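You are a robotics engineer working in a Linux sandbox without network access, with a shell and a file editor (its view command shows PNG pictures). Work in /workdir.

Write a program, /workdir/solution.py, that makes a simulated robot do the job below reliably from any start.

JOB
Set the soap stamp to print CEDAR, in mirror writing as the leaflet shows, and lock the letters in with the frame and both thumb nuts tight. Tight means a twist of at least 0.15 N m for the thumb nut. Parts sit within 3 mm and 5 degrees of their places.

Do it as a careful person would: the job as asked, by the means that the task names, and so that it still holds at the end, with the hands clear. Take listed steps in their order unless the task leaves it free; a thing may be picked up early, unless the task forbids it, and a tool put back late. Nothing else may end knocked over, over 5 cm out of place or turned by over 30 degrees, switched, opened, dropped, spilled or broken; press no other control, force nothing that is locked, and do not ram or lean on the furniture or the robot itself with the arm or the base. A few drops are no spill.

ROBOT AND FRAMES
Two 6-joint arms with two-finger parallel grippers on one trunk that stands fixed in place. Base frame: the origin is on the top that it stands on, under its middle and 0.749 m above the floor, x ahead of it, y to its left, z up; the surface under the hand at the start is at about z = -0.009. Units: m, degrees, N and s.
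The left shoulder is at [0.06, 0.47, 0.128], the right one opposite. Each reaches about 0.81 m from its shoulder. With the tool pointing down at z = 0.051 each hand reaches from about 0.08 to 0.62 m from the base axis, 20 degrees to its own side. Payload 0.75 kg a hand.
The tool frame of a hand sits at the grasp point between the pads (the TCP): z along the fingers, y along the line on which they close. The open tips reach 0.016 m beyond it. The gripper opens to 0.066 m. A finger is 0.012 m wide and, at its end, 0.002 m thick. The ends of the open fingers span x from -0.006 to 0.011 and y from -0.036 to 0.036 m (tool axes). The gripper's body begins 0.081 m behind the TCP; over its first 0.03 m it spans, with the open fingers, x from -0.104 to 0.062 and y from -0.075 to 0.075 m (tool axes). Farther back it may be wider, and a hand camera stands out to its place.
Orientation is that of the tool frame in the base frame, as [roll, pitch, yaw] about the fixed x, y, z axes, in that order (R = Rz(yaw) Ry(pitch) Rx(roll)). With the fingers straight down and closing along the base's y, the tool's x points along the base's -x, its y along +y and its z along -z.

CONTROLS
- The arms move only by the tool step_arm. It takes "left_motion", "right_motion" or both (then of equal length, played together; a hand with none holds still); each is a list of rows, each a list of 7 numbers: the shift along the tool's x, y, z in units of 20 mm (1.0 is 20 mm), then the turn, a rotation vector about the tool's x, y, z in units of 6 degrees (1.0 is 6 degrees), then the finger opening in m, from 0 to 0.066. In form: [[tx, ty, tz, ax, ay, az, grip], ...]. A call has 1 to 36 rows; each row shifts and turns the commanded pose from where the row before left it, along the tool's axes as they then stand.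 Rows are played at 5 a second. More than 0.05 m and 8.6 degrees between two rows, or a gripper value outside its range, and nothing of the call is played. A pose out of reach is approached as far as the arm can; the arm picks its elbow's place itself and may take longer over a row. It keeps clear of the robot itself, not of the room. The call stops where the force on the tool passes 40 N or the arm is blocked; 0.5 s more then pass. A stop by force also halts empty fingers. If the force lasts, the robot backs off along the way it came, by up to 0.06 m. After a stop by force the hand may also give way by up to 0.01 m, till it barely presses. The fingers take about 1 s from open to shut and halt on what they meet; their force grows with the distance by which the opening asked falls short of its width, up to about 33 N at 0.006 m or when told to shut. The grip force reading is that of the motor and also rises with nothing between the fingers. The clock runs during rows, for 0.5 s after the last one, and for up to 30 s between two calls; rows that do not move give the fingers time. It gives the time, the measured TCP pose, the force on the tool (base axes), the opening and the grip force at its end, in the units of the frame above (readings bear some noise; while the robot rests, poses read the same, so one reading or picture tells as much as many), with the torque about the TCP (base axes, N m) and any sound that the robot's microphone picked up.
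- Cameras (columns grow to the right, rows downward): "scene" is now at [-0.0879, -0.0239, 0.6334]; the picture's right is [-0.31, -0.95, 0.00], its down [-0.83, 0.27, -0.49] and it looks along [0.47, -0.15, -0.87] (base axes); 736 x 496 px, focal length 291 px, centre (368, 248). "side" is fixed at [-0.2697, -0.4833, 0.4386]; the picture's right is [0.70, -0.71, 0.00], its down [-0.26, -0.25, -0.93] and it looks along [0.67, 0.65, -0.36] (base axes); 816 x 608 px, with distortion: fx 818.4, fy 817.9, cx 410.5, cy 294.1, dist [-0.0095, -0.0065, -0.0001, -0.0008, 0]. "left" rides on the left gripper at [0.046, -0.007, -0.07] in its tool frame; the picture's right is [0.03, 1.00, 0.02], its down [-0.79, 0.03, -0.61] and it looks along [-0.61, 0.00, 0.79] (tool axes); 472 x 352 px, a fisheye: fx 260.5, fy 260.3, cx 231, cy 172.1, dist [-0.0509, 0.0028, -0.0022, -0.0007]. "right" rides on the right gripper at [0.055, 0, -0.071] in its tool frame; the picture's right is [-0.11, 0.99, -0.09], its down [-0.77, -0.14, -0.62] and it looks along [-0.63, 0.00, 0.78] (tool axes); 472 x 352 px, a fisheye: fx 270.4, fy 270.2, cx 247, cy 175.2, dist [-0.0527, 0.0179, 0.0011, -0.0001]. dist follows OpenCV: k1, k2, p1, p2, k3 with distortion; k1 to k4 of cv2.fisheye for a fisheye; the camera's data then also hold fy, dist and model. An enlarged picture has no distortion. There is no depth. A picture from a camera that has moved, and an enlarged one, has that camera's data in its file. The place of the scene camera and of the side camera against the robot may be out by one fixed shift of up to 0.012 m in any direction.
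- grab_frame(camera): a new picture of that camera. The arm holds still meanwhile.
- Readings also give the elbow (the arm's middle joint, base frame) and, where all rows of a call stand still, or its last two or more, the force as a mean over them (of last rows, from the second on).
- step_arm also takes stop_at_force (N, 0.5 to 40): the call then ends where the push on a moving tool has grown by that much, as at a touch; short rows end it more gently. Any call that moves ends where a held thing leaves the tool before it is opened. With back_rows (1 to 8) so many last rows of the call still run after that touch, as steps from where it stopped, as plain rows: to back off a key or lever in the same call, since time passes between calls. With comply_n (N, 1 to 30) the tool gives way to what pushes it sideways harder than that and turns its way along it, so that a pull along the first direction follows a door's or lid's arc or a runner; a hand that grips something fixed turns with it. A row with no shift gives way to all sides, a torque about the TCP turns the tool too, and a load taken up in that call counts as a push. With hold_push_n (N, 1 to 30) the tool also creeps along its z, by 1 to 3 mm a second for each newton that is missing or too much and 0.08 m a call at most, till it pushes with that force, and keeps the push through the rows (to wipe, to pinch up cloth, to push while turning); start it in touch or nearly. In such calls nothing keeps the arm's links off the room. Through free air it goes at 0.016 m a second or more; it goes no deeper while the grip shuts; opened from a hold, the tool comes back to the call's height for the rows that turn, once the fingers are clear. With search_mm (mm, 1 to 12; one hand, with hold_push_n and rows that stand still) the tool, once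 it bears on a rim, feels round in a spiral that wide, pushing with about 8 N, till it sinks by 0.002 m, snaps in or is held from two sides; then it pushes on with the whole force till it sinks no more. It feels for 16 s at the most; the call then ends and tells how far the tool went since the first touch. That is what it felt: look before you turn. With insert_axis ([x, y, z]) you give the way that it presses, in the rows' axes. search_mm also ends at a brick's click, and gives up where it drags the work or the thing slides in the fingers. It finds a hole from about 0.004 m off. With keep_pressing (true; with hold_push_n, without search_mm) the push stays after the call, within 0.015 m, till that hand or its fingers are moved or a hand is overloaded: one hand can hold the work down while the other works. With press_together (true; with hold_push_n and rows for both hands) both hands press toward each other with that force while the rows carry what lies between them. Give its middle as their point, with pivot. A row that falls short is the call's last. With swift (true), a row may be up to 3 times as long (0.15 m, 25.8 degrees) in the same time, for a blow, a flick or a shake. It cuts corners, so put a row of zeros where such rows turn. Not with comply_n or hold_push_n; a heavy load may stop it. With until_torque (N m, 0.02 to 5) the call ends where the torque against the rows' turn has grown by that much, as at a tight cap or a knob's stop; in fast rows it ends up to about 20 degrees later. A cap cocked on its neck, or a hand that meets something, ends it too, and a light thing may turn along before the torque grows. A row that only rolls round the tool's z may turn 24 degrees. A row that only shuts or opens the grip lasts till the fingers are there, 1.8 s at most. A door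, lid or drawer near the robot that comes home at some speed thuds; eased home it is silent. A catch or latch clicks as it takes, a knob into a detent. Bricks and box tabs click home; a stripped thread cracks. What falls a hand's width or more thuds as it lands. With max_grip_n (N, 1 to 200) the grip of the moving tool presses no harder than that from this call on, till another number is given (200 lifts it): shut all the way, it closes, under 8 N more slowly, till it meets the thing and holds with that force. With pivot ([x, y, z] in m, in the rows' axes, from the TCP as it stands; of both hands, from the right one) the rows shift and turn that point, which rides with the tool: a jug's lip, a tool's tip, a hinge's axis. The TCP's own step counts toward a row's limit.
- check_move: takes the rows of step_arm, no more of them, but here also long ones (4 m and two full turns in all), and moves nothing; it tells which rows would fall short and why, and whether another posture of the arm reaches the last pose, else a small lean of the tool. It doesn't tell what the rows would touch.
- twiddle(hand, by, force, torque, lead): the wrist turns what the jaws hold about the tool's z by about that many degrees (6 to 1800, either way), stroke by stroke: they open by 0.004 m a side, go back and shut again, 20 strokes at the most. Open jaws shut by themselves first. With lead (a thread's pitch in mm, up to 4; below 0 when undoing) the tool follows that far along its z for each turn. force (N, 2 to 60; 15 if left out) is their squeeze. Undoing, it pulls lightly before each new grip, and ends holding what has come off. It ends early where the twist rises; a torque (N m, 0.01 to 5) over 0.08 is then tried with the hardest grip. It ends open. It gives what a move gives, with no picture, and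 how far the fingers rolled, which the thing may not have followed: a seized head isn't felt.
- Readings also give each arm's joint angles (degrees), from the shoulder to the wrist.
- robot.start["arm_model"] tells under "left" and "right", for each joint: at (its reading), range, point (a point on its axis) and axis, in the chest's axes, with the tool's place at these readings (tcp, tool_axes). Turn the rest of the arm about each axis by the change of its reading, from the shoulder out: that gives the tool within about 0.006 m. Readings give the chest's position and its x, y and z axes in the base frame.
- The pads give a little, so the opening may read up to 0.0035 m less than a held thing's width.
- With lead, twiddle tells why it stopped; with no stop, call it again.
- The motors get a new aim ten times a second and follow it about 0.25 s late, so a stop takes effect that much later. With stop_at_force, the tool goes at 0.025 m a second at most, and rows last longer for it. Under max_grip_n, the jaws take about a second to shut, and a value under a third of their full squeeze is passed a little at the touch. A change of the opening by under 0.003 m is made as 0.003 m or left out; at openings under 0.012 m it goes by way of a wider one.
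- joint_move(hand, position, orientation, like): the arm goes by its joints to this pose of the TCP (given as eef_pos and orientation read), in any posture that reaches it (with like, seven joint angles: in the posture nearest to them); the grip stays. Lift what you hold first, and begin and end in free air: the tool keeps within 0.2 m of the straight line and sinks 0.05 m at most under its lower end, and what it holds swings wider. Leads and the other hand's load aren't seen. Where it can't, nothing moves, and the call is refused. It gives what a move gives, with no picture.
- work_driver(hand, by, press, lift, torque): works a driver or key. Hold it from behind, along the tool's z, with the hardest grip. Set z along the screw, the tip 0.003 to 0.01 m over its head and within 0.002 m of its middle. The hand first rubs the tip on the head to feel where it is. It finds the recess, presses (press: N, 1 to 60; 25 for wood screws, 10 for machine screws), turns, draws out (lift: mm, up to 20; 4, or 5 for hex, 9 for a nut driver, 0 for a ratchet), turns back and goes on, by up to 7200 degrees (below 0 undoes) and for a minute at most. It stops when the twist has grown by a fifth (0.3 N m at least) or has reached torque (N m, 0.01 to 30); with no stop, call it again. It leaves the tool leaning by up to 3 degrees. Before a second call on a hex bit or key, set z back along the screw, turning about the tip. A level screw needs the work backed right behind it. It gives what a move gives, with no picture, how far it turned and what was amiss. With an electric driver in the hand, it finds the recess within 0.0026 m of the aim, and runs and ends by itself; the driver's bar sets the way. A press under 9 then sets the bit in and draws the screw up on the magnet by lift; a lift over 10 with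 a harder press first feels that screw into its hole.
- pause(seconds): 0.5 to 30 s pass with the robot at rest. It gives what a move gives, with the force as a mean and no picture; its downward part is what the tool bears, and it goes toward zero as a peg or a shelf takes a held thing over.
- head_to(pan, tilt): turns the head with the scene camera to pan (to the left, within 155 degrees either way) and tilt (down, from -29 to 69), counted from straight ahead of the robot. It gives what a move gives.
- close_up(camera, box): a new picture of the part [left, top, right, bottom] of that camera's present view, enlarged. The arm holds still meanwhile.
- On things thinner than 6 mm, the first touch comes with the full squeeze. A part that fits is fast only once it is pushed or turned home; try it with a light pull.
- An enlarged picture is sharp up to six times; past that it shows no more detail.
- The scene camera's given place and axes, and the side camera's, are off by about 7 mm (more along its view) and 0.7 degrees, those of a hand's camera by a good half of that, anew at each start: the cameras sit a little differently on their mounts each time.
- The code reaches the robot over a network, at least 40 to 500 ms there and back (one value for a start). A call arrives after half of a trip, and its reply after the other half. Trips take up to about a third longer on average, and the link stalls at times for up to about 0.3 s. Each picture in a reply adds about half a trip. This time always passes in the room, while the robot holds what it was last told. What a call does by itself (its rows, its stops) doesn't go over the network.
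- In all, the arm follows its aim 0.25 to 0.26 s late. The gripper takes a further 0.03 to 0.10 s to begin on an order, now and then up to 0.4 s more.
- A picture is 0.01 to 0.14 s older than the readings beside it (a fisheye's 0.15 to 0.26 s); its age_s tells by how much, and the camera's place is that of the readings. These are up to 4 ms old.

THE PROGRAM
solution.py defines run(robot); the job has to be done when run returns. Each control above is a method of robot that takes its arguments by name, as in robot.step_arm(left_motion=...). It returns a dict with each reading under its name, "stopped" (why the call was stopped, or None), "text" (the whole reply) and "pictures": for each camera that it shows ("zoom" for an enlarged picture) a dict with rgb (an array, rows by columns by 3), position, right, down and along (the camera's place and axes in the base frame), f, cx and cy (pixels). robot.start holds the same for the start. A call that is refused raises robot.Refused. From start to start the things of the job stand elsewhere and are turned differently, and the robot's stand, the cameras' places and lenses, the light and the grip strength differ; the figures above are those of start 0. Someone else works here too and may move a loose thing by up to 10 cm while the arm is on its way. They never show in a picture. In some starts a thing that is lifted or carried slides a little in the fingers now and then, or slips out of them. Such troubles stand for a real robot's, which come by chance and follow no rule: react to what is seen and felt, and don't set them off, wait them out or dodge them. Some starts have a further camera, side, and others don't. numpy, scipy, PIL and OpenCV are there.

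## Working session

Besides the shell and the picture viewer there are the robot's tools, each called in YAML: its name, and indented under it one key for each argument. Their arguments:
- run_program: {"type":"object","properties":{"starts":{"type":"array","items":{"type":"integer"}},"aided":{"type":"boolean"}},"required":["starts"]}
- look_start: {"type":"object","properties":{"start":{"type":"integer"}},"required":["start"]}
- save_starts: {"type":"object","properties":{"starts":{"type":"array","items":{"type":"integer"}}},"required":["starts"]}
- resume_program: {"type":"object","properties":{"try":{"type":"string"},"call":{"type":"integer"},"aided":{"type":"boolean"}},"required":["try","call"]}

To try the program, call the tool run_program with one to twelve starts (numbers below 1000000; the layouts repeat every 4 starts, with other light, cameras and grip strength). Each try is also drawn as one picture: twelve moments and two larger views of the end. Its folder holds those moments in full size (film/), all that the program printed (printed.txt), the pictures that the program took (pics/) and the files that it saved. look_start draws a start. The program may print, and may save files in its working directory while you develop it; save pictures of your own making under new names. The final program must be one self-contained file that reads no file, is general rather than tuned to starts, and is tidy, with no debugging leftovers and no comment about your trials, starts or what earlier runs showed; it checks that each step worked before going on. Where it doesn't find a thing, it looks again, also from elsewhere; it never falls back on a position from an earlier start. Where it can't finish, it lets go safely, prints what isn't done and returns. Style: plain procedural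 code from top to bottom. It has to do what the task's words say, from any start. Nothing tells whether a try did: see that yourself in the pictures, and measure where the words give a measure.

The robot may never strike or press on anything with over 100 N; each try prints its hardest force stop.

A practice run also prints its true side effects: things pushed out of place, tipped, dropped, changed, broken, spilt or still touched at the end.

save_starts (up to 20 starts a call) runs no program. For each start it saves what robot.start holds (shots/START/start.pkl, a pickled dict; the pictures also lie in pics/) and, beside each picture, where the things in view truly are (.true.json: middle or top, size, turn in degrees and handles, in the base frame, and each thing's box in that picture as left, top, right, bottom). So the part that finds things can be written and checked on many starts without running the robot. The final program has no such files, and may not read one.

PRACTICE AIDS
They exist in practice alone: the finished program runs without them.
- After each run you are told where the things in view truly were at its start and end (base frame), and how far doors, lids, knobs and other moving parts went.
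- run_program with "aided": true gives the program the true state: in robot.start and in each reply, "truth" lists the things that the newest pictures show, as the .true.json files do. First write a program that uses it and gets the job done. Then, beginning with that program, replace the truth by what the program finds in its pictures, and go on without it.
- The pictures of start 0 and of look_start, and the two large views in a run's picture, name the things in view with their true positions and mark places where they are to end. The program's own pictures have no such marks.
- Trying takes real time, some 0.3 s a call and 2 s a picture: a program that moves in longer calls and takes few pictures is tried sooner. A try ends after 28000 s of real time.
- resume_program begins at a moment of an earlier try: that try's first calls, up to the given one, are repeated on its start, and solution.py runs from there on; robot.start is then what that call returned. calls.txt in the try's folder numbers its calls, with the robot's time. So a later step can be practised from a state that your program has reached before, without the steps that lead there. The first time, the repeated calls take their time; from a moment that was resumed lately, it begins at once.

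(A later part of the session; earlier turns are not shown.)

run_program:
  starts: [0]
  aided: true

```text
start 0: the program ran to its end; ended at 15 s after 16 calls; force stops 0; side effects: none; picture: runs/002_start0/film.png
truly, at the start (base frame, m): stamp type holder middle [0.281, 0.026, 0.019], turned -107.0 degrees; letter r block middle [0.31, 0.158, 0.017], turned -57.0 degrees; letter a block middle [0.265, -0.122, 0.017], turned 119.0 degrees; letter d block middle [0.256, -0.176, 0.017], turned 78.0 degrees; letter e block middle [0.37, 0.213, 0.017], turned 83.0 degrees; letter c block middle [0.327, -0.139, 0.017], turned 162.0 degrees; keeper frame middle [0.377, 0.002, 0.01], turned 91.0 degrees; thumb nut middle [0.417, 0.154, 0.006], turned 110.0 degrees; thumb nut middle [0.359, -0.161, 0.006], turned -36.0 degrees; letter t block middle [0.361, 0.155, 0.017], turned -99.0 degrees; letter l block middle [0.304, 0.223, 0.017], turned -98.0 degrees; letter m block middle [0.31, -0.188, 0.017], turned -99.0 degrees; soap stamp kit board middle [0.332, 0.015, -0.001], turned -99.0 degrees; leaflet middle [0.606, 0.051, 0.124], turned -98.0 degrees
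truly, at the end (base frame, m): stamp type holder middle [0.281, 0.026, 0.019], turned -107.0 degrees; letter r block middle [0.31, 0.158, 0.017], turned -57.0 degrees; letter a block middle [0.265, -0.122, 0.017], turned 119.0 degrees; letter d block middle [0.256, -0.176, 0.017], turned 78.0 degrees; letter e block middle [0.37, 0.213, 0.017], turned 83.0 degrees; letter c block middle [0.327, -0.139, 0.017], turned 162.0 degrees; keeper frame middle [0.377, 0.002, 0.01], turned 91.0 degrees; thumb nut middle [0.417, 0.154, 0.006], turned 110.0 degrees; thumb nut middle [0.359, -0.161, 0.006], turned -36.0 degrees; letter l block middle [0.304, 0.223, 0.017], turned -98.0 degrees; letter m block middle [0.31, -0.188, 0.017], turned -99.0 degrees; letter t block middle [0.361, 0.155, 0.017], turned -99.0 degrees
46, -0.358 ]), 'f': 4123.7, 'cx': 299.0, 'cy': -292.2, 'age_s': 0.128, 'rgb': (606, 816, 3)}
letter r block 5.04 times; it has an f, cx and cy of its own {'position': array([-0.2697, -0.4833,  0.4386]), 'right': array([ 0.7011, -0.7131,  0.    ]), 'down': array([-0.2553, -0.251 , -0.9337]), 'along': array([ 0.6658,  0.6546, -0.358 ]), 'f': 4126.6, 'cx': 632.1, 'cy': -60.2, 'age_s': 0.108, 'rgb': (606, 816, 3)}
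letter c block 5.02 times; it has an f, cx and cy of its own {'position': array([-0.2697, -0.4833,  0.4386]), 'right': array([ 0.7011, -0.7131,  0.    ]), 'down': array([-0.2553, -0.251 , -0.9337]), 'along': array([ 0.6658,  0.6546, -0.358 ]), 'f': 4109.4, 'cx': -510.7, 'cy': -517.3, 'age_s': 0.131, 'rgb': (606, 816, 3)}
keeper frame 5.04 times; it has an f, cx and cy of its own {'position': array([-0.2697, -0.4833,  0.4386]), 'right': array([ 0.7011, -0.7131,  0.    ]), 'down': array([-0.2553, -0.251 , -0.9337]), 'along': array([ 0.6658,  0.6546, -0.358 ]), 'f': 4120.9, 'cx': -78.8, 'cy': -211.3, 'age_s': 0.124, 'rgb': (606, 816, 3)}
leaflet 2.29 times; it has an f, cx and cy of its own {'position': array([-0.2697, -0.4833,  0.4386]), 'right': array([ 0.7011, -0.7131,  0.    ]), 'down': array([-0.2553, -0.251 , -0.9337]), 'along': array([ 0.6658,  0.6546, -0.358 ]), 'f': 1870.7, 'cx': -8.5, 'cy': 417.6, 'age_s': 0.104, 'rgb': (606, 816, 3)}
time: 14.3
left_eef_pos: [0.2511, 0.4489, 0.2471]
left_orientation: [179.9, -0.6, 179.8]
left_contact_force: [4.4, -2.0, 1.4]
left_mean force: [4.93, -1.26, 1.48]
left_torque: [-0.1, -0.28, 0.02]
left_finger_gap: 0.0301
left_grasp_force: 0.1
left_joint angles: [6.3, -31.1, 0.0, 115.1, 0.0, 96.7, 6.1]
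left_elbow: [-0.0431, 0.481, 0.416]
right_eef_pos: [0.2504, -0.4499, 0.2479]
right_orientation: [-179.9, -0.9, -179.9]
right_contact_force: [6.4, 1.1, 4.9]
right_mean force: [6.45, 1.34, 5.23]
right_torque: [-0.18, 0.39, -0.05]
right_finger_gap: 0.0661
right_grasp_force: 0.1
right_joint angles: [6.0, -31.0, 0.0, 114.9, 0.0, 97.0, 5.8]
right_elbow: [-0.0429, -0.481, 0.4161]
left joints allow a turn about the tool's z of: [180.0, -170.0]
chest position: [-0.0, 0.0001, 0.1281]
chest axes: [[1.0, 0.0, 0.0], [0.0, 1.0, 0.0], [0.0, 0.0, 1.0]]
head pan, tilt: [-0.1, 54.9] []
{'position': array([0.206 , 0.4425, 0.3169]), 'right': array([-0.0269,  0.9995, -0.017 ]), 'down': array([0.8001, 0.0317, 0.5991]), 'along': array([ 0.5993,  0.0024, -0.8005]), 'f': 382.8, 'cx': 238.1, 'cy': 280.6, 'age_s': 0.195, 'rgb': (472, 472, 3)}
```

```bash
cd /workdir; ls -R runs; cat runs/002_start0/printed.txt | cut -c1-400; cat runs/002_start0/calls.txt
```

```text
runs:
002_start0

runs/002_start0:
calls.txt
film
film.png
pics
printed.txt
solution.py

runs/002_start0/film:
00_0s.png
01_0s.png
02_5s.png
03_5s.png
04_5s.png
05_6s.png
06_6s.png
07_11s.png
08_11s.png
09_11s.png
10_15s.png
11_15s.png

runs/002_start0/pics:
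000_left.json
000_left.png
000_right.json
000_right.png
000_scene.json
000_scene.png
000_side.json
000_side.png
005_scene.json
005_scene.png
006_zoom.json
006_zoom.png
007_zoom.json
007_zoom.png
008_zoom.json
008_zoom.png
009_zoom.json
009_zoom.png
010_zoom.json
010_zoom.png
011_zoom.json
011_zoom.png
012_zoom.json
012_zoom.png
013_zoom.json
013_zoom.png
015_zoom.json
015_zoom.png
016_zoom.json
016_zoom.png
018_zoom.json
018_zoom.png
dict_keys(['stopped', 'text', 'time', 'left_eef_pos', 'left_orientation', 'left_contact_force', 'left_torque', 'left_finger_gap', 'left_grasp_force', 'left_joint angles', 'left_elbow', 'right_eef_pos', 'right_orientation', 'right_contact_force', 'right_torque', 'right_finger_gap', 'right_grasp_force', 'right_joint angles', 'right_elbow', 'chest position', 'chest axes', 'head pan, tilt', 'truth', '
[{'name': 'stamp type holder', 'centre': [0.281, 0.026, 0.019], 'size': [0.165, 0.059, 0.038], 'yaw': -107.0, 'tilt': 0, 'foot_top_z': [-0.001, 0.038]}, {'name': 'letter r block', 'centre': [0.31, 0.158, 0.017], 'size': [0.019, 0.032, 0.035], 'yaw': -57.0, 'tilt': 0, 'foot_top_z': [-0.001, 0.035]}, {'name': 'letter a block', 'centre': [0.265, -0.122, 0.017], 'size': [0.019, 0.032, 0.035], 'yaw': 1
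time: 1.8
left_eef_pos: [0.2523, 0.449, 0.2477]
left_orientation: [179.9, -0.5, 179.9]
left_contact_force: [7.5, -2.6, 3.6]
left_torque: [-0.1, -0.23, -0.02]
left_finger_gap: 0.0661
left_grasp_force: 0.0
left_joint angles: [6.3, -31.0, 0.0, 114.9, 0.0, 96.6, 6.1]
left_elbow: [-0.0431, 0.481, 0.416]
right_eef_pos: [0.3221, -0.144, 0.2385]
right_orientation: [-179.3, -0.5, -179.8]
right_contact_force: [1.0, 1.8, 1.0]
right_torque: [-0.01, 0.13, 0.01]
right_finger_gap: 0.0661
right_grasp_force: 0.1
right_joint angles: [51.2, 12.4, 0.0, 71.8, 0.0, 96.6, 51.0]
right_elbow: [0.1369, -0.374, 0.4083]
chest position: [-0.0, 0.0001, 0.1281]
chest axes: [[1.0, 0.0001, 0.0], [-0.0001, 1.0, 0.0], [0.0, 0.0, 1.0]]
head pan, tilt: [-18.3, 60.5]
time: 3.8
left_eef_pos: [0.2514, 0.4489, 0.2471]
left_orientation: [179.9, -0.6, 179.9]
left_contact_force: [7.8, -1.1, 3.5]
left_torque: [-0.05, -0.19, -0.01]
left_finger_gap: 0.0661
left_grasp_force: 0.0
left_joint angles: [6.3, -31.1, 0.0, 115.1, 0.0, 96.6, 6.1]
left_elbow: [-0.0431, 0.481, 0.416]
right_eef_pos: [0.2506, -0.4499, 0.2481]
right_orientation: [-179.9, -0.9, -179.9]
right_contact_force: [5.7, 1.6, 4.8]
right_torque: [-0.16, 0.36, -0.02]
right_finger_gap: 0.0661
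right_grasp_force: 0.1
right_joint angles: [6.0, -31.0, 0.0, 114.9, 0.0, 97.0, 5.8]
right_elbow: [-0.0429, -0.481, 0.4161]
chest position: [-0.0, 0.0001, 0.1281]
chest axes: [[1.0, -0.0001, 0.0], [0.0001, 1.0, 0.0], [0.0, 0.0, 1.0]]
head pan, tilt: [-18.3, 60.5]
time: 5.5
left_eef_pos: [0.2514, 0.4489, 0.2471]
left_orientation: [179.9, -0.6, 179.9]
left_contact_force: [7.0, -1.9, 4.1]
left_torque: [-0.09, -0.19, 0.03]
left_finger_gap: 0.0661
left_grasp_force: 0.0
left_joint angles: [6.3, -31.1, 0.0, 115.1, 0.0, 96.6, 6.1]
left_elbow: [-0.0431, 0.481, 0.416]
right_eef_pos: [0.2504, -0.4499, 0.2479]
right_orientation: [-179.9, -0.9, -179.9]
right_contact_force: [6.3, 1.5, 5.6]
right_torque: [-0.15, 0.37, -0.02]
right_finger_gap: 0.0661
right_grasp_force: 0.0
right_joint angles: [6.0, -31.0, 0.0, 114.9, 0.0, 97.0, 5.8]
right_elbow: [-0.0429, -0.481, 0.4161]
chest position: [-0.0, 0.0001, 0.1281]
chest axes: [[1.0, 0.0, 0.0], [0.0, 1.0, 0.0], [0.0, 0.0, 1.0]]
head pan, tilt: [-0.1, 54.9] []
taken
stamp type holder 6.03 times; it has an f, cx and cy of its own {'position': array([-7.620e-02, -2.000e-04,  6.412e-01]), 'right': array([-0.0013, -1.    ,  0.    ]), 'down': array([-0.8185,  0.0011, -0.5745]), 'along': array([ 5.745e-01, -7.000e-04, -8.185e-01]), 'f': 1753.5, 'cx': 434.4, 'cy': 91.1, 'age_s': 0.12, 'rgb': (496, 736, 3)}
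letter r block 6.03 times; it has an f, cx and cy of its own {'position': array([-7.620e-02, -2.000e-04,  6.412e-01]), 'right': array([-0.0013, -1.    ,  0.    ]), 'down': array([-0.8185,  0.0011, -0.5745]), 'along': array([ 5.745e-01, -7.000e-04, -8.185e-01]), 'f': 1753.5, 'cx': 748.1, 'cy': 151.5, 'age_s': 0.113, 'rgb': (496, 736, 3)}
letter c block 6.03 times; it has an f, cx and cy of its own {'position': array([-7.620e-02, -2.000e-04,  6.412e-01]), 'right': array([-0.0013, -1.    ,  0.    ]), 'down': array([-0.8185,  0.0011, -0.5745]), 'along': array([ 5.745e-01, -7.000e-04, -8.185e-01]), 'f': 1753.5, 'cx': 42.2, 'cy': 181.6, 'age_s': 0.109, 'rgb': (496, 736, 3)}
keeper frame 6.03 times; it has an f, cx and cy of its own {'position': array([-7.620e-02, -2.000e-04,  6.412e-01]), 'right': array([-0.0013, -1.    ,  0.    ]), 'down': array([-0.8185,  0.0011, -0.5745]), 'along': array([ 5.745e-01, -7.000e-04, -8.185e-01]), 'f': 1753.5, 'cx': 380.1, 'cy': 272.1, 'age_s': 0.136, 'rgb': (496, 736, 3)}
leaflet 2.74 times; it has an f, cx and cy of its own {'position': array([-7.620e-02, -2.000e-04,  6.412e-01]), 'right': array([-0.0013, -1.    ,  0.    ]), 'down': array([-0.8185,  0.0011, -0.5745]), 'along': array([ 5.745e-01, -7.000e-04, -8.185e-01]), 'f': 796.5, 'cx': 420.1, 'cy': 504.2, 'age_s': 0.129, 'rgb': (496, 736, 3)}
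stamp type holder 5.04 times; it has an f, cx and cy of its own {'position': array([-0.2697, -0.4833,  0.4386]), 'right': array([ 0.7011, -0.7131,  0.    ]), 'down': array([-0.2553, -0.251 , -0.9337]), 'along': array([ 0.6658,  0.6546, -0.358 ]), 'f': 4123.7, 'cx': 299.0, 'cy': -292.2, 'age_s': 0.128, 'rgb': (606, 816, 3)}
letter r block 5.04 times; it has an f, cx and cy of its own {'position': array([-0.2697, -0.4833,  0.4386]), 'right': array([ 0.7011, -0.7131,  0.    ]), 'down': array([-0.2553, -0.251 , -0.9337]), 'along': array([ 0.6658,  0.6546, -0.358 ]), 'f': 4126.6, 'cx': 632.1, 'cy': -60.2, 'age_s': 0.108, 'rgb': (606, 816, 3)}
letter c block 5.02 times; it has an f, cx and cy of its own {'position': array([-0.2697, -0.4833,  0.4386]), 'right': array([ 0.7011, -0.7131,  0.    ]), 'down': array([-0.2553, -0.251 , -0.9337]), 'along': array([ 0.6658,  0.6546, -0.358 ]), 'f': 4109.4, 'cx': -510.7, 'cy': -517.3, 'age_s': 0.131, 'rgb': (606, 816, 3)}
keeper frame 5.04 times; it has an f, cx and cy of its own {'position': array([-0.2697, -0.4833,  0.4386]), 'right': array([ 0.7011, -0.7131,  0.    ]), 'down': array([-0.2553, -0.251 , -0.9337]), 'along': array([ 0.6658,  0.6546, -0.358 ]), 'f': 4120.9, 'cx': -78.8, 'cy': -211.3, 'age_s': 0.124, 'rgb': (606, 816, 3)}
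leaflet 2.29 times; it has an f, cx and cy of its own {'position': array([-0.2697, -0.4833,  0.4386]), 'right': array([ 0.7011, -0.7131,  0.    ]), 'down': array([-0.2553, -0.251 , -0.9337]), 'along': array([ 0.6658,  0.6546, -0.358 ]), 'f': 1870.7, 'cx': -8.5, 'cy': 417.6, 'age_s': 0.104, 'rgb': (606, 816, 3)}
time: 14.3
left_eef_pos: [0.2511, 0.4489, 0.2471]
left_orientation: [179.9, -0.6, 179.8]
left_contact_force: [4.4, -2.0, 1.4]
left_mean force: [4.93, -1.26, 1.48]
left_torque: [-0.1, -0.28, 0.02]
left_finger_gap: 0.0301
left_grasp_force: 0.1
left_joint angles: [6.3, -31.1, 0.0, 115.1, 0.0, 96.7, 6.1]
left_elbow: [-0.0431, 0.481, 0.416]
right_eef_pos: [0.2504, -0.4499, 0.2479]
right_orientation: [-179.9, -0.9, -179.9]
right_contact_force: [6.4, 1.1, 4.9]
right_mean force: [6.45, 1.34, 5.23]
right_torque: [-0.18, 0.39, -0.05]
right_finger_gap: 0.0661
right_grasp_force: 0.1
right_joint angles: [6.0, -31.0, 0.0, 114.9, 0.0, 97.0, 5.8]
right_elbow: [-0.0429, -0.481, 0.4161]
left joints allow a turn about the tool's z of: [180.0, -170.0]
chest position: [-0.0, 0.0001, 0.1281]
chest axes: [[1.0, 0.0, 0.0], [0.0, 1.0, 0.0], [0.0, 0.0, 1.0]]
head pan, tilt: [-0.1, 54.9] []
{'position': array([0.206 , 0.4425, 0.3169]), 'right': array([-0.0269,  0.9995, -0.017 ]), 'down': array([0.8001, 0.0317, 0.5991]), 'along': array([ 0.5993,  0.0024, -0.8005]), 'f': 382.8, 'cx': 238.1, 'cy': 280.6, 'age_s': 0.195, 'rgb': (472, 472, 3)}
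1 1.8 s joint_move
2 3.8 s joint_move
3 5.5 s head_to
4 6.0 s grab_frame
5 6.5 s close_up
6 7.1 s close_up
7 7.8 s close_up
8 8.5 s close_up
9 9.1 s close_up
10 9.8 s close_up
11 10.4 s close_up
12 11.0 s close_up
13 11.6 s close_up
14 12.2 s close_up
15 14.3 s step_arm
16 14.7 s close_up
```

View /workdir/runs/002_start0/pics/010_zoom.png

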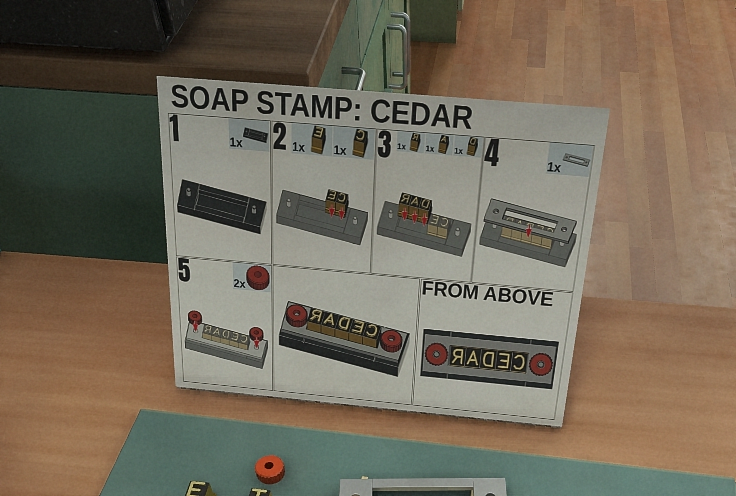

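View /workdir/runs/002_start0/pics/006_zoom.png

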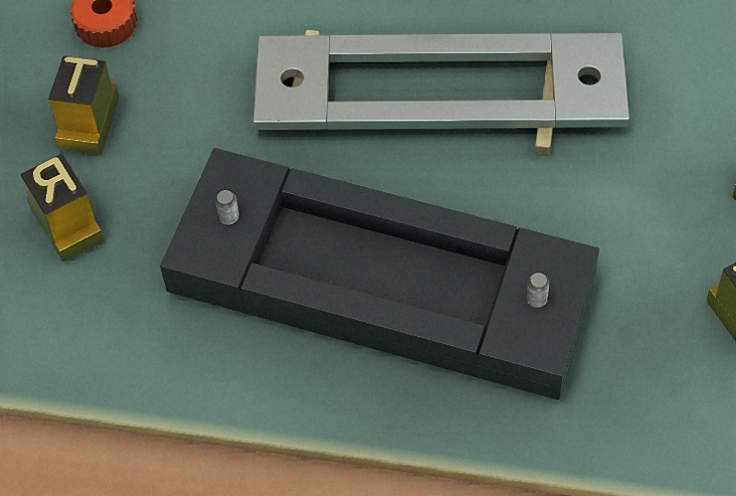

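View /workdir/runs/002_start0/pics/007_zoom.png

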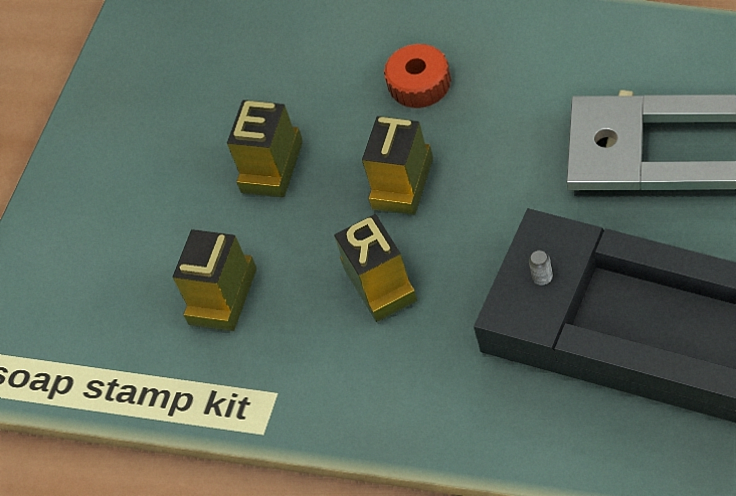

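View /workdir/runs/002_start0/pics/011_zoom.png

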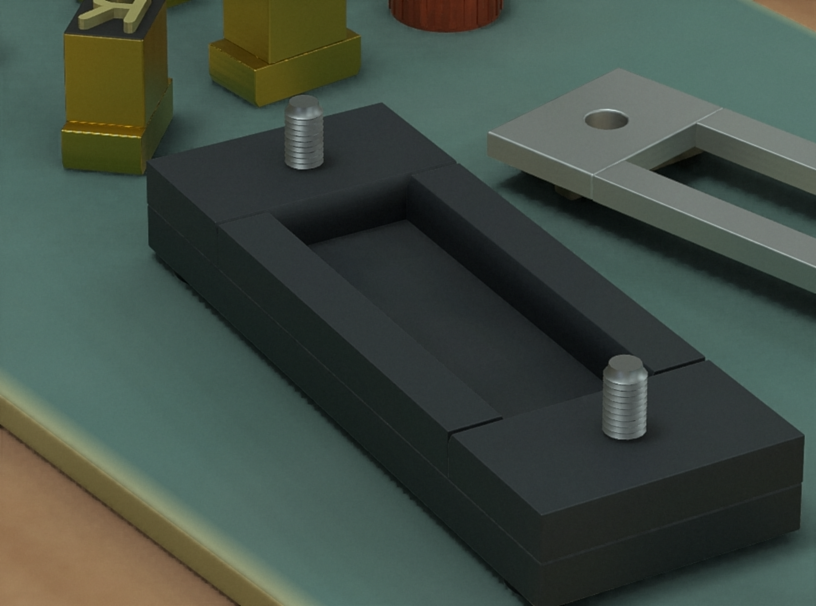

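View /workdir/runs/002_start0/pics/013_zoom.png

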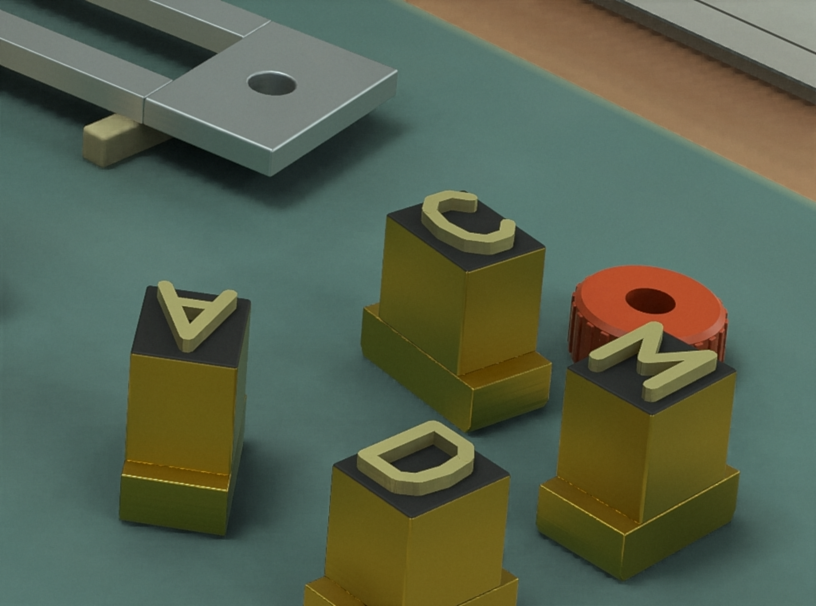

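View /workdir/runs/002_start0/film.png

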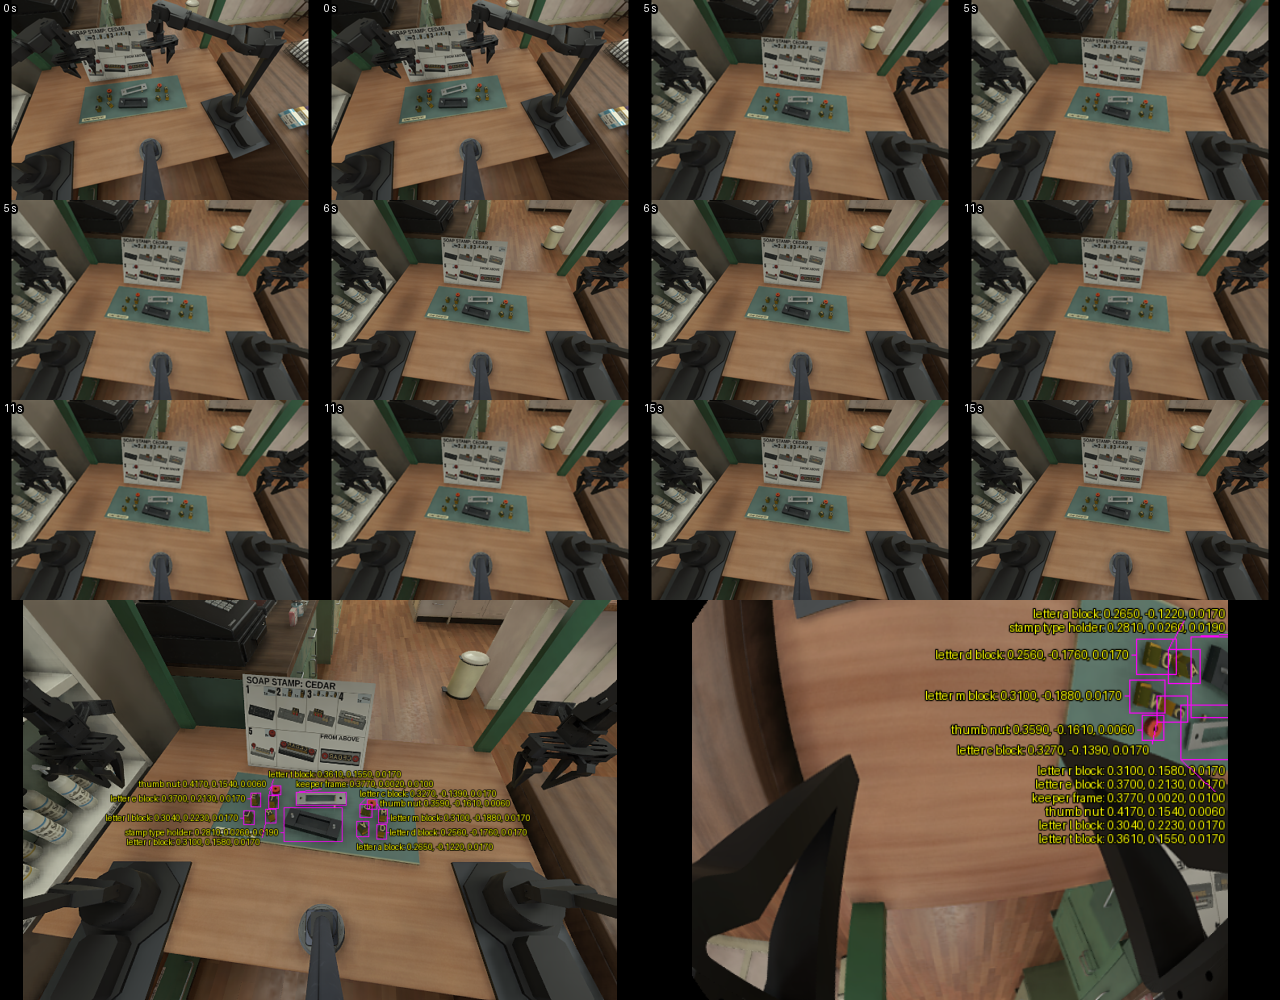

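```bash
cd /workdir; mkdir -p dev; cat > dev/base.py <<'E'
import numpy as np, pickle, cv2
from scipy.spatial.transform import Rotation as Rot
np.set_printoptions(precision=2, suppress=True, linewidth=200)
LOG = []
def pose(r, h):
    return np.array(r[h+'_eef_pos']), Rot.from_euler('xyz', r[h+'_orientation'], degrees=True).as_matrix()
def proj(c, P):
    d = np.array(P) - c['position']
    x, y, z = d@c['right'], d@c['down'], d@c['along']
    if c.get('model') == 'fisheye':
        r = np.hypot(x, y); th = np.arctan2(r, z); k = c['dist']
        td = th*(1+k[0]*th**2+k[1]*th**4+k[2]*th**6+k[3]*th**8)
        return np.array([c['cx']+c['f']*td*x/r, c['cy']+c['fy']*td*y/r])
    return np.array([c['cx'] + c['f']*x/z, c['cy'] + c['f']*y/z])
def down(yaw):
    return Rot.from_euler('xyz', [180, 0, yaw], degrees=True).as_matrix()
CMD = {}
def jm(robot, h, p, R):
    r = robot.joint_move(hand=h, position=list(map(float, p)), orientation=list(Rot.from_matrix(R).as_euler('xyz', degrees=True)))
    CMD[h] = (np.array(p, float), R); return r
def go(robot, h, p, R, g, v=0.03, w=8, still=0, **kw):
    p0, R0 = CMD[h]; p = np.array(p, float)
    rv = Rot.from_matrix(R0.T@R).as_rotvec()
    n = int(max(1, np.ceil(np.linalg.norm(p-p0)/v), np.ceil(np.degrees(np.linalg.norm(rv))/w)))
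    rows = []
    for i in range(n):
        Ri = R0@Rot.from_rotvec(rv*i/n).as_matrix()
        rows.append([*map(float, Ri.T@(p-p0)/n/0.02), *map(float, np.degrees(rv)/n/6), g])
    rows += [[0]*6+[g]]*still
    for i in range(0, len(rows), 36):
        r = robot.step_arm(**{h+'_motion': rows[i:i+36]}, **kw)
    CMD[h] = (p, R); return r
def show(r, h, tag=''):
    p, R = pose(r, h); p0, R0 = CMD[h]
    print(tag, 't', r['time'], 'p', p*1000, 'err', (p-p0)*1000, 'rot', np.degrees(Rot.from_matrix(R@R0.T).as_rotvec()), 'F', r[h+'_contact_force'], 'T', r[h+'_torque'], 'gap', r[h+'_finger_gap'], r[h+'_grasp_force'], r['stopped'])
def keep(tag, r, state=None):
    LOG.append((tag, r, state)); return r
def dump():
    pickle.dump(LOG, open('log.pkl', 'wb'))
def thing(T, n):
    return [t for t in T if n in t['name']]
E
cat > dev/e1.py <<'E'
def run(robot):
    s = robot.start; T = s['truth']
    jm(robot, 'left', [0.25, 0.40, 0.25], down(180)); jm(robot, 'right', [0.25, -0.40, 0.25], down(180))
    robot.head_to(pan=5, tilt=55)
    r = robot.grab_frame(camera='scene'); c = r['pictures']['scene']; T = r['truth']
    u, v = proj(c, thing(T, 'leaflet')[0]['centre'])
    robot.close_up(camera='scene', box=[int(u-100), int(v-67), int(u+100), int(v+67)])
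    H = np.array(thing(T, 'holder')[0]['centre']); yaw = thing(T, 'holder')[0]['yaw']
    u, v = proj(c, H+[0.04, 0, 0])
    for du in (-70, 0, 70):
        keep('scene', robot.close_up(camera='scene', box=[int(u+du)-61, int(v)-41, int(u+du)+61, int(v)+41]))
    h = 'left'
    r = go(robot, h, H+[0, 0, 0.1], down(yaw+180), 0.04); show(r, h)
    keep('hand', robot.grab_frame(camera=h), r)
    keep('handz', robot.close_up(camera=h, box=[60, 0, 412, 352]), r)
    r = go(robot, h, H+[0, 0, 0.05], down(yaw+180), 0.04); show(r, h)
    keep('hand', robot.grab_frame(camera=h), r)
    keep('handz', robot.close_up(camera=h, box=[60, 0, 412, 352]), r)
    keep('handz', robot.close_up(camera=h, box=[0, 0, 472, 352]), r)
    keep('handz', robot.close_up(camera=h, box=[180, 100, 280, 200]), r)
    r = robot.pause(seconds=2); show(r, h, 'pause')
    for ax in range(3):
        for sg in (1, -1):
            for i in range(6):
                p, R = CMD[h]; p = p.copy(); p[ax] += 0.001*sg
                r = go(robot, h, p, R, 0.04); show(r, h, f'ax{ax} {sg}')
    r = robot.pause(seconds=5); show(r, h, 'pause')
    dump()
E
cat dev/base.py dev/e1.py > solution.py
```

```text
(no output)
```

run_program:
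  starts: [0,1,2,3]
  aided: true

```text
start 0: the program crashed; ended at 6 s after 4 calls; force stops 0; side effects: none; picture: runs/003_start0/film.png
truly, at the start (base frame, m): stamp type holder middle [0.281, 0.026, 0.019], turned -107.0 degrees; letter r block middle [0.31, 0.158, 0.017], turned -57.0 degrees; letter a block middle [0.265, -0.122, 0.017], turned 119.0 degrees; letter d block middle [0.256, -0.176, 0.017], turned 78.0 degrees; letter e block middle [0.37, 0.213, 0.017], turned 83.0 degrees; letter c block middle [0.327, -0.139, 0.017], turned 162.0 degrees; keeper frame middle [0.377, 0.002, 0.01], turned 91.0 degrees; thumb nut middle [0.417, 0.154, 0.006], turned 110.0 degrees; thumb nut middle [0.359, -0.161, 0.006], turned -36.0 degrees; letter t block middle [0.361, 0.155, 0.017], turned -99.0 degrees; letter l block middle [0.304, 0.223, 0.017], turned -98.0 degrees; letter m block middle [0.31, -0.188, 0.017], turned -99.0 degrees; soap stamp kit board middle [0.332, 0.015, -0.001], turned -99.0 degrees; leaflet middle [0.606, 0.051, 0.124], turned -98.0 degrees
truly, at the end (base frame, m): stamp type holder middle [0.281, 0.026, 0.019], turned -107.0 degrees; letter r block middle [0.31, 0.158, 0.017], turned -57.0 degrees; letter a block middle [0.265, -0.122, 0.017], turned 119.0 degrees; letter d block middle [0.256, -0.176, 0.017], turned 78.0 degrees; letter e block middle [0.37, 0.213, 0.017], turned 83.0 degrees; letter c block middle [0.327, -0.139, 0.017], turned 162.0 degrees; keeper frame middle [0.377, 0.002, 0.01], turned 91.0 degrees; thumb nut middle [0.417, 0.154, 0.006], turned 110.0 degrees; thumb nut middle [0.359, -0.161, 0.006], turned -36.0 degrees; letter l block middle [0.304, 0.223, 0.017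], turned -98.0 degrees; letter m block middle [0.31, -0.188, 0.017], turned -99.0 degrees; letter t block middle [0.361, 0.155, 0.017], turned -99.0 degrees
Traceback (most recent call last):
  File "solution.py", line 47, in run
    u, v = proj(c, thing(T, 'leaflet')[0]['centre'])
                   ~~~~~~~~~~~~~~~~~~~^^^
IndexError: list index out of range

start 1: the program crashed; ended at 5 s after 4 calls; force stops 0; side effects: none; picture: runs/003_start1/film.png
truly, at the start (base frame, m): stamp type holder middle [0.253, 0.128, 0.021], turned -98.0 degrees; letter r block middle [0.272, -0.016, 0.019], turned 74.0 degrees; letter a block middle [0.244, 0.229, 0.019], turned 59.0 degrees; letter d block middle [0.306, 0.287, 0.019], turned 2.0 degrees; letter e block middle [0.267, -0.052, 0.019], turned -21.0 degrees; letter c block middle [0.348, 0.012, 0.019], turned -168.0 degrees; keeper frame middle [0.357, 0.129, 0.014], turned 89.0 degrees; thumb nut middle [0.353, 0.283, 0.009], turned -70.0 degrees; thumb nut middle [0.408, 0.011, 0.009], turned -127.0 degrees; letter m block middle [0.344, -0.05, 0.019], turned -83.0 degrees; soap stamp kit board middle [0.314, 0.124, 0.003], turned -83.0 degrees; letter t block middle [0.308, 0.249, 0.019], turned -83.0 degrees; letter l block middle [0.23, 0.292, 0.019], turned -83.0 degrees; leaflet middle [0.597, 0.15, 0.128], turned -89.0 degrees
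truly, at the end (base frame, m): stamp type holder middle [0.253, 0.128, 0.021], turned -98.0 degrees; letter r block middle [0.272, -0.016, 0.019], turned 74.0 degrees; letter a block middle [0.244, 0.229, 0.019], turned 59.0 degrees; letter d block middle [0.306, 0.287, 0.019], turned 2.0 degrees; letter e block middle [0.267, -0.052, 0.019], turned -21.0 degrees; letter c block middle [0.348, 0.012, 0.019], turned -168.0 degrees; keeper frame middle [0.357, 0.129, 0.014], turned 89.0 degrees; thumb nut middle [0.353, 0.283, 0.009], turned -70.0 degrees; thumb nut middle [0.408, 0.011, 0.009], turned -127.0 degrees; letter l block middle [0.23, 0.292, 0.019], turned -83.0 degrees; letter t block middle [0.308, 0.249, 0.019], turned -83.0 degrees; soap stamp kit board middle [0.314, 0.124, 0.003], turned -83.0 degrees; letter m block middle [0.344, -0.05, 0.019], turned -83.0 degrees
Traceback (most recent call last):
  File "solution.py", line 47, in run
    u, v = proj(c, thing(T, 'leaflet')[0]['centre'])
                   ~~~~~~~~~~~~~~~~~~~^^^
IndexError: list index out of range

start 2: the program ran to its end; ended at 48 s after 54 calls; force stops 0; side effects: none; picture: runs/003_start2/film.png
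truly, at the start (base frame, m): stamp type holder middle [0.228, 0.082, 0.021], turned -78.0 degrees; letter r block middle [0.25, -0.029, 0.02], turned -24.0 degrees; letter a block middle [0.213, 0.232, 0.02], turned -156.0 degrees; letter d block middle [0.24, -0.075, 0.02], turned 151.0 degrees; letter e block middle [0.287, 0.282, 0.02], turned -45.0 degrees; letter c block middle [0.316, -0.037, 0.02], turned -34.0 degrees; keeper frame middle [0.335, 0.1, 0.013], turned -92.0 degrees; thumb nut middle [0.347, 0.241, 0.009], turned 154.0 degrees; thumb nut middle [0.385, -0.041, 0.009], turned -154.0 degrees; letter m block middle [0.311, -0.095, 0.02], turned -84.0 degrees; soap stamp kit board middle [0.283, 0.093, 0.002], turned -84.0 degrees; letter t block middle [0.277, 0.228, 0.02], turned -84.0 degrees; letter l block middle [0.201, 0.276, 0.02], turned -84.0 degrees; leaflet middle [0.541, 0.176, 0.127], turned -85.0 degrees
truly, at the end (base frame, m): stamp type holder middle [0.228, 0.082, 0.021], turned -78.0 degrees; letter r block middle [0.25, -0.029, 0.02], turned -24.0 degrees; letter a block middle [0.213, 0.232, 0.02], turned -156.0 degrees; letter d block middle [0.24, -0.075, 0.02], turned 151.0 degrees; letter e block middle [0.287, 0.282, 0.02], turned -45.0 degrees; letter c block middle [0.316, -0.037, 0.02], turned -34.0 degrees; keeper frame middle [0.335, 0.1, 0.013], turned -92.0 degrees; thumb nut middle [0.347, 0.241, 0.009], turned 154.0 degrees; thumb nut middle [0.385, -0.041, 0.009], turned -154.0 degrees; soap stamp kit board middle [0.283, 0.093, 0.002], turned -84.0 degrees; letter t block middle [0.277, 0.228, 0.02], turned -84.0 degrees; letter l block middle [0.201, 0.276, 0.02], turned -84.0 degrees; letter m block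 middle [0.311, -0.095, 0.02], turned -84.0 degrees; leaflet middle [0.541, 0.176, 0.127], turned -85.0 degrees
 [0.12, 0.03, 0.04] gap 0.0401 0.0 None
ax1 -1 t 30.0 p [226.5  89.8  59.2] err [ -1.5   4.8 -11.8] rot [ 1.58  0.74 -0.09] F [0.0, -1.1, -4.3] T [0.01, 0.02, 0.02] gap 0.0401 0.2 None
ax1 -1 t 30.8 p [226.5  89.8  59.2] err [ -1.5   5.8 -11.8] rot [ 1.58  0.74 -0.09] F [0.0, 2.9, -3.7] T [-0.17, -0.03, -0.03] gap 0.0401 0.0 None
ax1 -1 t 31.6 p [226.5  88.6  60.2] err [ -1.5   5.6 -10.8] rot [ 1.41  0.6  -0.1 ] F [-0.5, 4.3, -4.0] T [-0.27, -0.13, -0.02] gap 0.0401 0.1 None
ax1 -1 t 32.4 p [226.9  87.1  61.8] err [-1.1  5.1 -9.2] rot [ 1.21  0.56 -0.1 ] F [-2.0, 6.9, -2.4] T [-0.27, -0.13, 0.0] gap 0.0401 0.1 None
ax2 1 t 33.2 p [226.8  87.2  61.8] err [ -1.2   5.2 -10.2] rot [ 1.31  0.58 -0.1 ] F [-1.8, 4.9, -4.1] T [-0.29, -0.11, -0.01] gap 0.0401 0.0 None
ax2 1 t 34.0 p [227.1  87.   62.6] err [ -0.9   5.  -10.4] rot [ 1.41  0.6  -0.1 ] F [-1.2, 3.5, -3.7] T [-0.24, -0.12, 0.01] gap 0.0401 0.1 None
ax2 1 t 34.9 p [227.   87.2  62.6] err [ -1.    5.2 -11.4] rot [ 1.41  0.6  -0.1 ] F [-0.9, 2.8, -4.0] T [-0.25, -0.12, 0.0] gap 0.0401 0.0 None
ax2 1 t 35.7 p [226.8  87.7  62.9] err [ -1.2   5.7 -12.1] rot [ 1.58  0.74 -0.09] F [-0.3, 3.3, -5.2] T [-0.22, -0.12, -0.01] gap 0.0401 0.0 None
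ax2 1 t 36.5 p [226.9  87.4  63.6] err [ -1.1   5.4 -12.4] rot [ 1.58  0.74 -0.09] F [-1.0, 3.0, -4.0] T [-0.26, -0.11, 0.0] gap 0.0401 0.0 None
ax2 1 t 37.3 p [226.8  87.6  63.6] err [ -1.2   5.6 -13.4] rot [ 1.58  0.74 -0.09] F [0.1, 0.7, -5.8] T [-0.25, -0.11, 0.0] gap 0.0401 0.1 None
ax2 -1 t 38.1 p [226.8  87.6  63.6] err [ -1.2   5.6 -12.4] rot [ 1.58  0.74 -0.09] F [-1.4, 2.9, -4.7] T [-0.12, -0.05, -0.02] gap 0.0401 0.1 None
ax2 -1 t 38.9 p [226.8  87.6  63.6] err [ -1.2   5.6 -11.4] rot [ 1.58  0.74 -0.09] F [-0.3, 3.7, -2.1] T [0.16, 0.05, -0.02] gap 0.0401 0.1 None
ax2 -1 t 39.7 p [226.8  87.6  63.6] err [ -1.2   5.6 -10.4] rot [ 1.58  0.74 -0.09] F [-0.6, 2.7, -2.8] T [0.14, 0.04, -0.06] gap 0.0401 0.1 None
ax2 -1 t 40.5 p [226.9  87.3  63.6] err [-1.1  5.3 -9.4] rot [ 1.58  0.74 -0.09] F [-0.4, 1.2, -1.8] T [0.27, 0.12, -0.03] gap 0.0401 0.0 None
ax2 -1 t 41.3 p [227.   86.5  63.6] err [-1.   4.5 -8.4] rot [ 1.41  0.6  -0.1 ] F [1.3, -2.2, -0.1] T [0.24, 0.12, 0.0] gap 0.0401 0.0 None
ax2 -1 t 42.1 p [227.3  86.   63.6] err [-0.7  4.  -7.4] rot [ 1.21  0.56 -0.1 ] F [1.5, -4.6, 1.4] T [0.31, 0.06, 0.01] gap 0.0401 0.1 None
pause t 47.7 p [227.3  86.   63.6] err [-0.7  4.  -7.4] rot [ 1.21  0.56 -0.1 ] F [2.0, -4.1, 0.7] T [0.23, 0.1, 0.0] gap 0.0401 0.1 None

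start 3: the program crashed; ended at 6 s after 4 calls; force stops 0; side effects: none; picture: runs/003_start3/film.png
truly, at the start (base frame, m): stamp type holder middle [0.302, -0.005, 0.018], turned -99.0 degrees; letter r block middle [0.324, 0.126, 0.017], turned -129.0 degrees; letter a block middle [0.277, -0.18, 0.017], turned -142.0 degrees; letter d block middle [0.36, -0.132, 0.017], turned -109.0 degrees; letter e block middle [0.287, -0.117, 0.017], turned 3.0 degrees; letter c block middle [0.392, 0.173, 0.017], turned -168.0 degrees; keeper frame middle [0.4, -0.003, 0.01], turned 80.0 degrees; thumb nut middle [0.432, 0.14, 0.005], turned 129.0 degrees; thumb nut middle [0.4, -0.16, 0.005], turned 11.0 degrees; letter t block middle [0.375, 0.132, 0.017], turned -96.0 degrees; letter l block middle [0.315, 0.193, 0.017], turned -96.0 degrees; soap stamp kit board middle [0.354, 0.001, -0.002], turned -96.0 degrees; letter m block middle [0.342, -0.186, 0.017], turned -96.0 degrees; leaflet middle [0.614, -0.002, 0.123], turned -93.0 degrees
truly, at the end (base frame, m): stamp type holder middle [0.302, -0.005, 0.018], turned -99.0 degrees; letter r block middle [0.324, 0.126, 0.017], turned -129.0 degrees; letter a block middle [0.277, -0.18, 0.017], turned -142.0 degrees; letter d block middle [0.36, -0.132, 0.017], turned -109.0 degrees; letter e block middle [0.287, -0.117, 0.017], turned 3.0 degrees; letter c block middle [0.392, 0.173, 0.017], turned -168.0 degrees; keeper frame middle [0.4, -0.003, 0.01], turned 80.0 degrees; thumb nut middle [0.432, 0.14, 0.005], turned 129.0 degrees; thumb nut middle [0.4, -0.16, 0.005], turned 11.0 degrees; letter l block middle [0.315, 0.193, 0.017], turned -96.0 degrees; letter m block middle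 [0.342, -0.186, 0.017], turned -96.0 degrees; letter t block middle [0.375, 0.132, 0.017], turned -96.0 degrees
Traceback (most recent call last):
  File "solution.py", line 47, in run
    u, v = proj(c, thing(T, 'leaflet')[0]['centre'])
                   ~~~~~~~~~~~~~~~~~~~^^^
IndexError: list index out of range
```

```bash
cd /workdir; cut -c1-125 runs/003_start2/printed.txt | head -26; ls runs/003_start2/pics/*.png; cat > dev/mont.py <<'E'
import sys, cv2, numpy as np
def mont(ims, cols, out, W=None):
    ims=[cv2.imread(i) if isinstance(i,str) else i for i in ims]
    if W: ims=[cv2.resize(i,(W,int(i.shape[0]*W/i.shape[1])),interpolation=cv2.INTER_AREA if i.shape[1]>W else cv2.INTER_CUBIC) for i in ims]
    h=max(i.shape[0] for i in ims); w=max(i.shape[1] for i in ims)
    rows=(len(ims)+cols-1)//cols
    M=np.zeros((rows*h,cols*w,3),np.uint8)
    for k,i in enumerate(ims):
        if i.ndim==2: i=cv2.cvtColor(i,cv2.COLOR_GRAY2BGR)
        M[k//cols*h:k//cols*h+i.shape[0],k%cols*w:k%cols*w+i.shape[1]]=i
    cv2.imwrite(out,M)
if __name__=='__main__':
    mont(sys.argv[3:],int(sys.argv[1]),'/workdir/m.png',int(sys.argv[2]))
E
python3 dev/mont.py 3 0 $(ls runs/003_start2/pics/*.png | tail -6)
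```

```text
 t 8.4 p [225.9  86.3 114.9] err [-2.1  4.3 -6.1] rot [1.21 0.57 0.3 ] F [-4.2, 9.6, -1.6] T [-0.03, 0.13, 0.05] gap 0.0401 0
 t 9.8 p [227.1  83.   69.3] err [-0.9  1.  -1.7] rot [0.64 0.34 0.1 ] F [0.5, -1.3, 4.1] T [0.15, 0.18, 0.06] gap 0.0401 0.0
pause t 13.0 p [227.   82.8  68.7] err [-1.   0.8 -2.3] rot [0.64 0.34 0.1 ] F [-0.1, -1.1, 4.0] T [0.19, 0.2, 0.07] gap 0.04
ax0 1 t 13.8 p [227.   82.8  68.7] err [-2.   0.8 -2.3] rot [0.64 0.34 0.1 ] F [0.7, -0.9, 3.9] T [0.18, 0.21, 0.07] gap 0.04
ax0 1 t 14.6 p [227.1  82.9  68.7] err [-2.9  0.9 -2.3] rot [0.64 0.34 0.1 ] F [-1.7, 1.4, 3.2] T [-0.05, 0.11, 0.08] gap 0.0
ax0 1 t 15.4 p [229.   83.9  68. ] err [-2.   1.9 -3. ] rot [0.74 0.36 0.  ] F [-2.0, 4.8, 1.9] T [-0.14, 0.06, 0.07] gap 0.0
ax0 1 t 16.2 p [229.7  84.4  67.1] err [-2.3  2.4 -3.9] rot [0.84 0.38 0.  ] F [-2.4, 4.0, 1.4] T [-0.06, 0.1, 0.08] gap 0.04
ax0 1 t 17.0 p [230.2  84.6  67. ] err [-2.8  2.6 -4. ] rot [0.84 0.38 0.  ] F [-1.4, 4.1, 2.1] T [-0.03, 0.15, 0.12] gap 0.0
ax0 1 t 17.8 p [231.3  85.5  65.4] err [-2.7  3.5 -5.6] rot [1.01 0.52 0.  ] F [-4.4, 9.0, -0.4] T [-0.22, 0.0, 0.08] gap 0.0
ax0 -1 t 18.6 p [231.2  85.5  65.4] err [-1.8  3.5 -5.6] rot [1.01 0.52 0.  ] F [-4.7, 10.5, -0.9] T [-0.28, 0.01, 0.06] gap 
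ax0 -1 t 19.4 p [231.2  85.5  65.4] err [-0.8  3.5 -5.6] rot [1.01 0.52 0.  ] F [-3.1, 8.4, -0.6] T [-0.23, 0.01, 0.03] gap 0
ax0 -1 t 20.2 p [230.5  85.   65.6] err [-0.5  3.  -5.4] rot [ 1.01  0.52 -0.1 ] F [-3.4, 6.5, -0.7] T [-0.22, 0.03, -0.01] g
ax0 -1 t 21.1 p [230.   84.7  65.6] err [ 0.   2.7 -5.4] rot [ 1.01  0.52 -0.1 ] F [-0.1, 1.8, 0.0] T [-0.09, 0.06, -0.02] ga
ax0 -1 t 21.9 p [228.3  84.1  65.8] err [-0.7  2.1 -5.2] rot [ 1.03  0.42 -0.1 ] F [0.9, 0.4, 0.2] T [-0.01, 0.11, 0.02] gap 
ax0 -1 t 22.7 p [228.3  84.1  65.8] err [ 0.3  2.1 -5.2] rot [ 1.03  0.42 -0.1 ] F [0.2, -0.4, 0.7] T [-0.01, 0.12, 0.02] gap
ax1 1 t 23.5 p [228.3  84.1  65.8] err [ 0.3  1.1 -5.2] rot [ 1.03  0.42 -0.1 ] F [2.6, -4.2, 2.1] T [0.08, 0.15, 0.03] gap 0
ax1 1 t 24.3 p [227.5  86.   63.7] err [-0.5  2.  -7.3] rot [ 1.31  0.58 -0.1 ] F [3.6, -8.2, 1.9] T [0.2, 0.19, 0.03] gap 0.
ax1 1 t 25.1 p [227.   87.   62.3] err [-1.   2.  -8.7] rot [ 1.5   0.62 -0.1 ] F [4.4, -9.3, 0.2] T [0.21, 0.2, 0.04] gap 0.
ax1 1 t 25.9 p [226.7  88.3  60.4] err [ -1.3   2.3 -10.6] rot [ 1.58  0.74 -0.09] F [5.3, -13.5, -1.6] T [0.25, 0.12, -0.01]
ax1 1 t 26.7 p [226.7  88.8  60. ] err [ -1.3   1.8 -11. ] rot [ 1.68  0.76 -0.09] F [5.2, -14.0, -1.9] T [0.19, 0.06, 0.01] 
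ax1 1 t 27.5 p [226.5  89.9  59.2] err [ -1.5   1.9 -11.8] rot [ 1.68  0.76 -0.09] F [4.7, -13.4, -2.0] T [0.27, 0.08, 0.01] 
ax1 -1 t 28.4 p [226.5  89.8  59.2] err [ -1.5   2.8 -11.8] rot [ 1.58  0.74 -0.09] F [3.9, -10.9, -1.9] T [0.23, 0.09, 0.01]
ax1 -1 t 29.1 p [226.5  89.8  59.2] err [ -1.5   3.8 -11.8] rot [ 1.58  0.74 -0.09] F [2.8, -6.3, -3.2] T [0.12, 0.03, 0.04] 
ax1 -1 t 30.0 p [226.5  89.8  59.2] err [ -1.5   4.8 -11.8] rot [ 1.58  0.74 -0.09] F [0.0, -1.1, -4.3] T [0.01, 0.02, 0.02] 
ax1 -1 t 30.8 p [226.5  89.8  59.2] err [ -1.5   5.8 -11.8] rot [ 1.58  0.74 -0.09] F [0.0, 2.9, -3.7] T [-0.17, -0.03, -0.03
ax1 -1 t 31.6 p [226.5  88.6  60.2] err [ -1.5   5.6 -10.8] rot [ 1.41  0.6  -0.1 ] F [-0.5, 4.3, -4.0] T [-0.27, -0.13, -0.0
runs/003_start2/pics/000_left.png
runs/003_start2/pics/000_right.png
runs/003_start2/pics/000_scene.png
runs/003_start2/pics/000_side.png
runs/003_start2/pics/004_scene.png
runs/003_start2/pics/005_zoom.png
runs/003_start2/pics/006_zoom.png
runs/003_start2/pics/007_zoom.png
runs/003_start2/pics/008_zoom.png
runs/003_start2/pics/010_left.png
runs/003_start2/pics/011_zoom.png
runs/003_start2/pics/013_left.png
runs/003_start2/pics/015_zoom.png
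runs/003_start2/pics/016_zoom.png
runs/003_start2/pics/017_zoom.png
```

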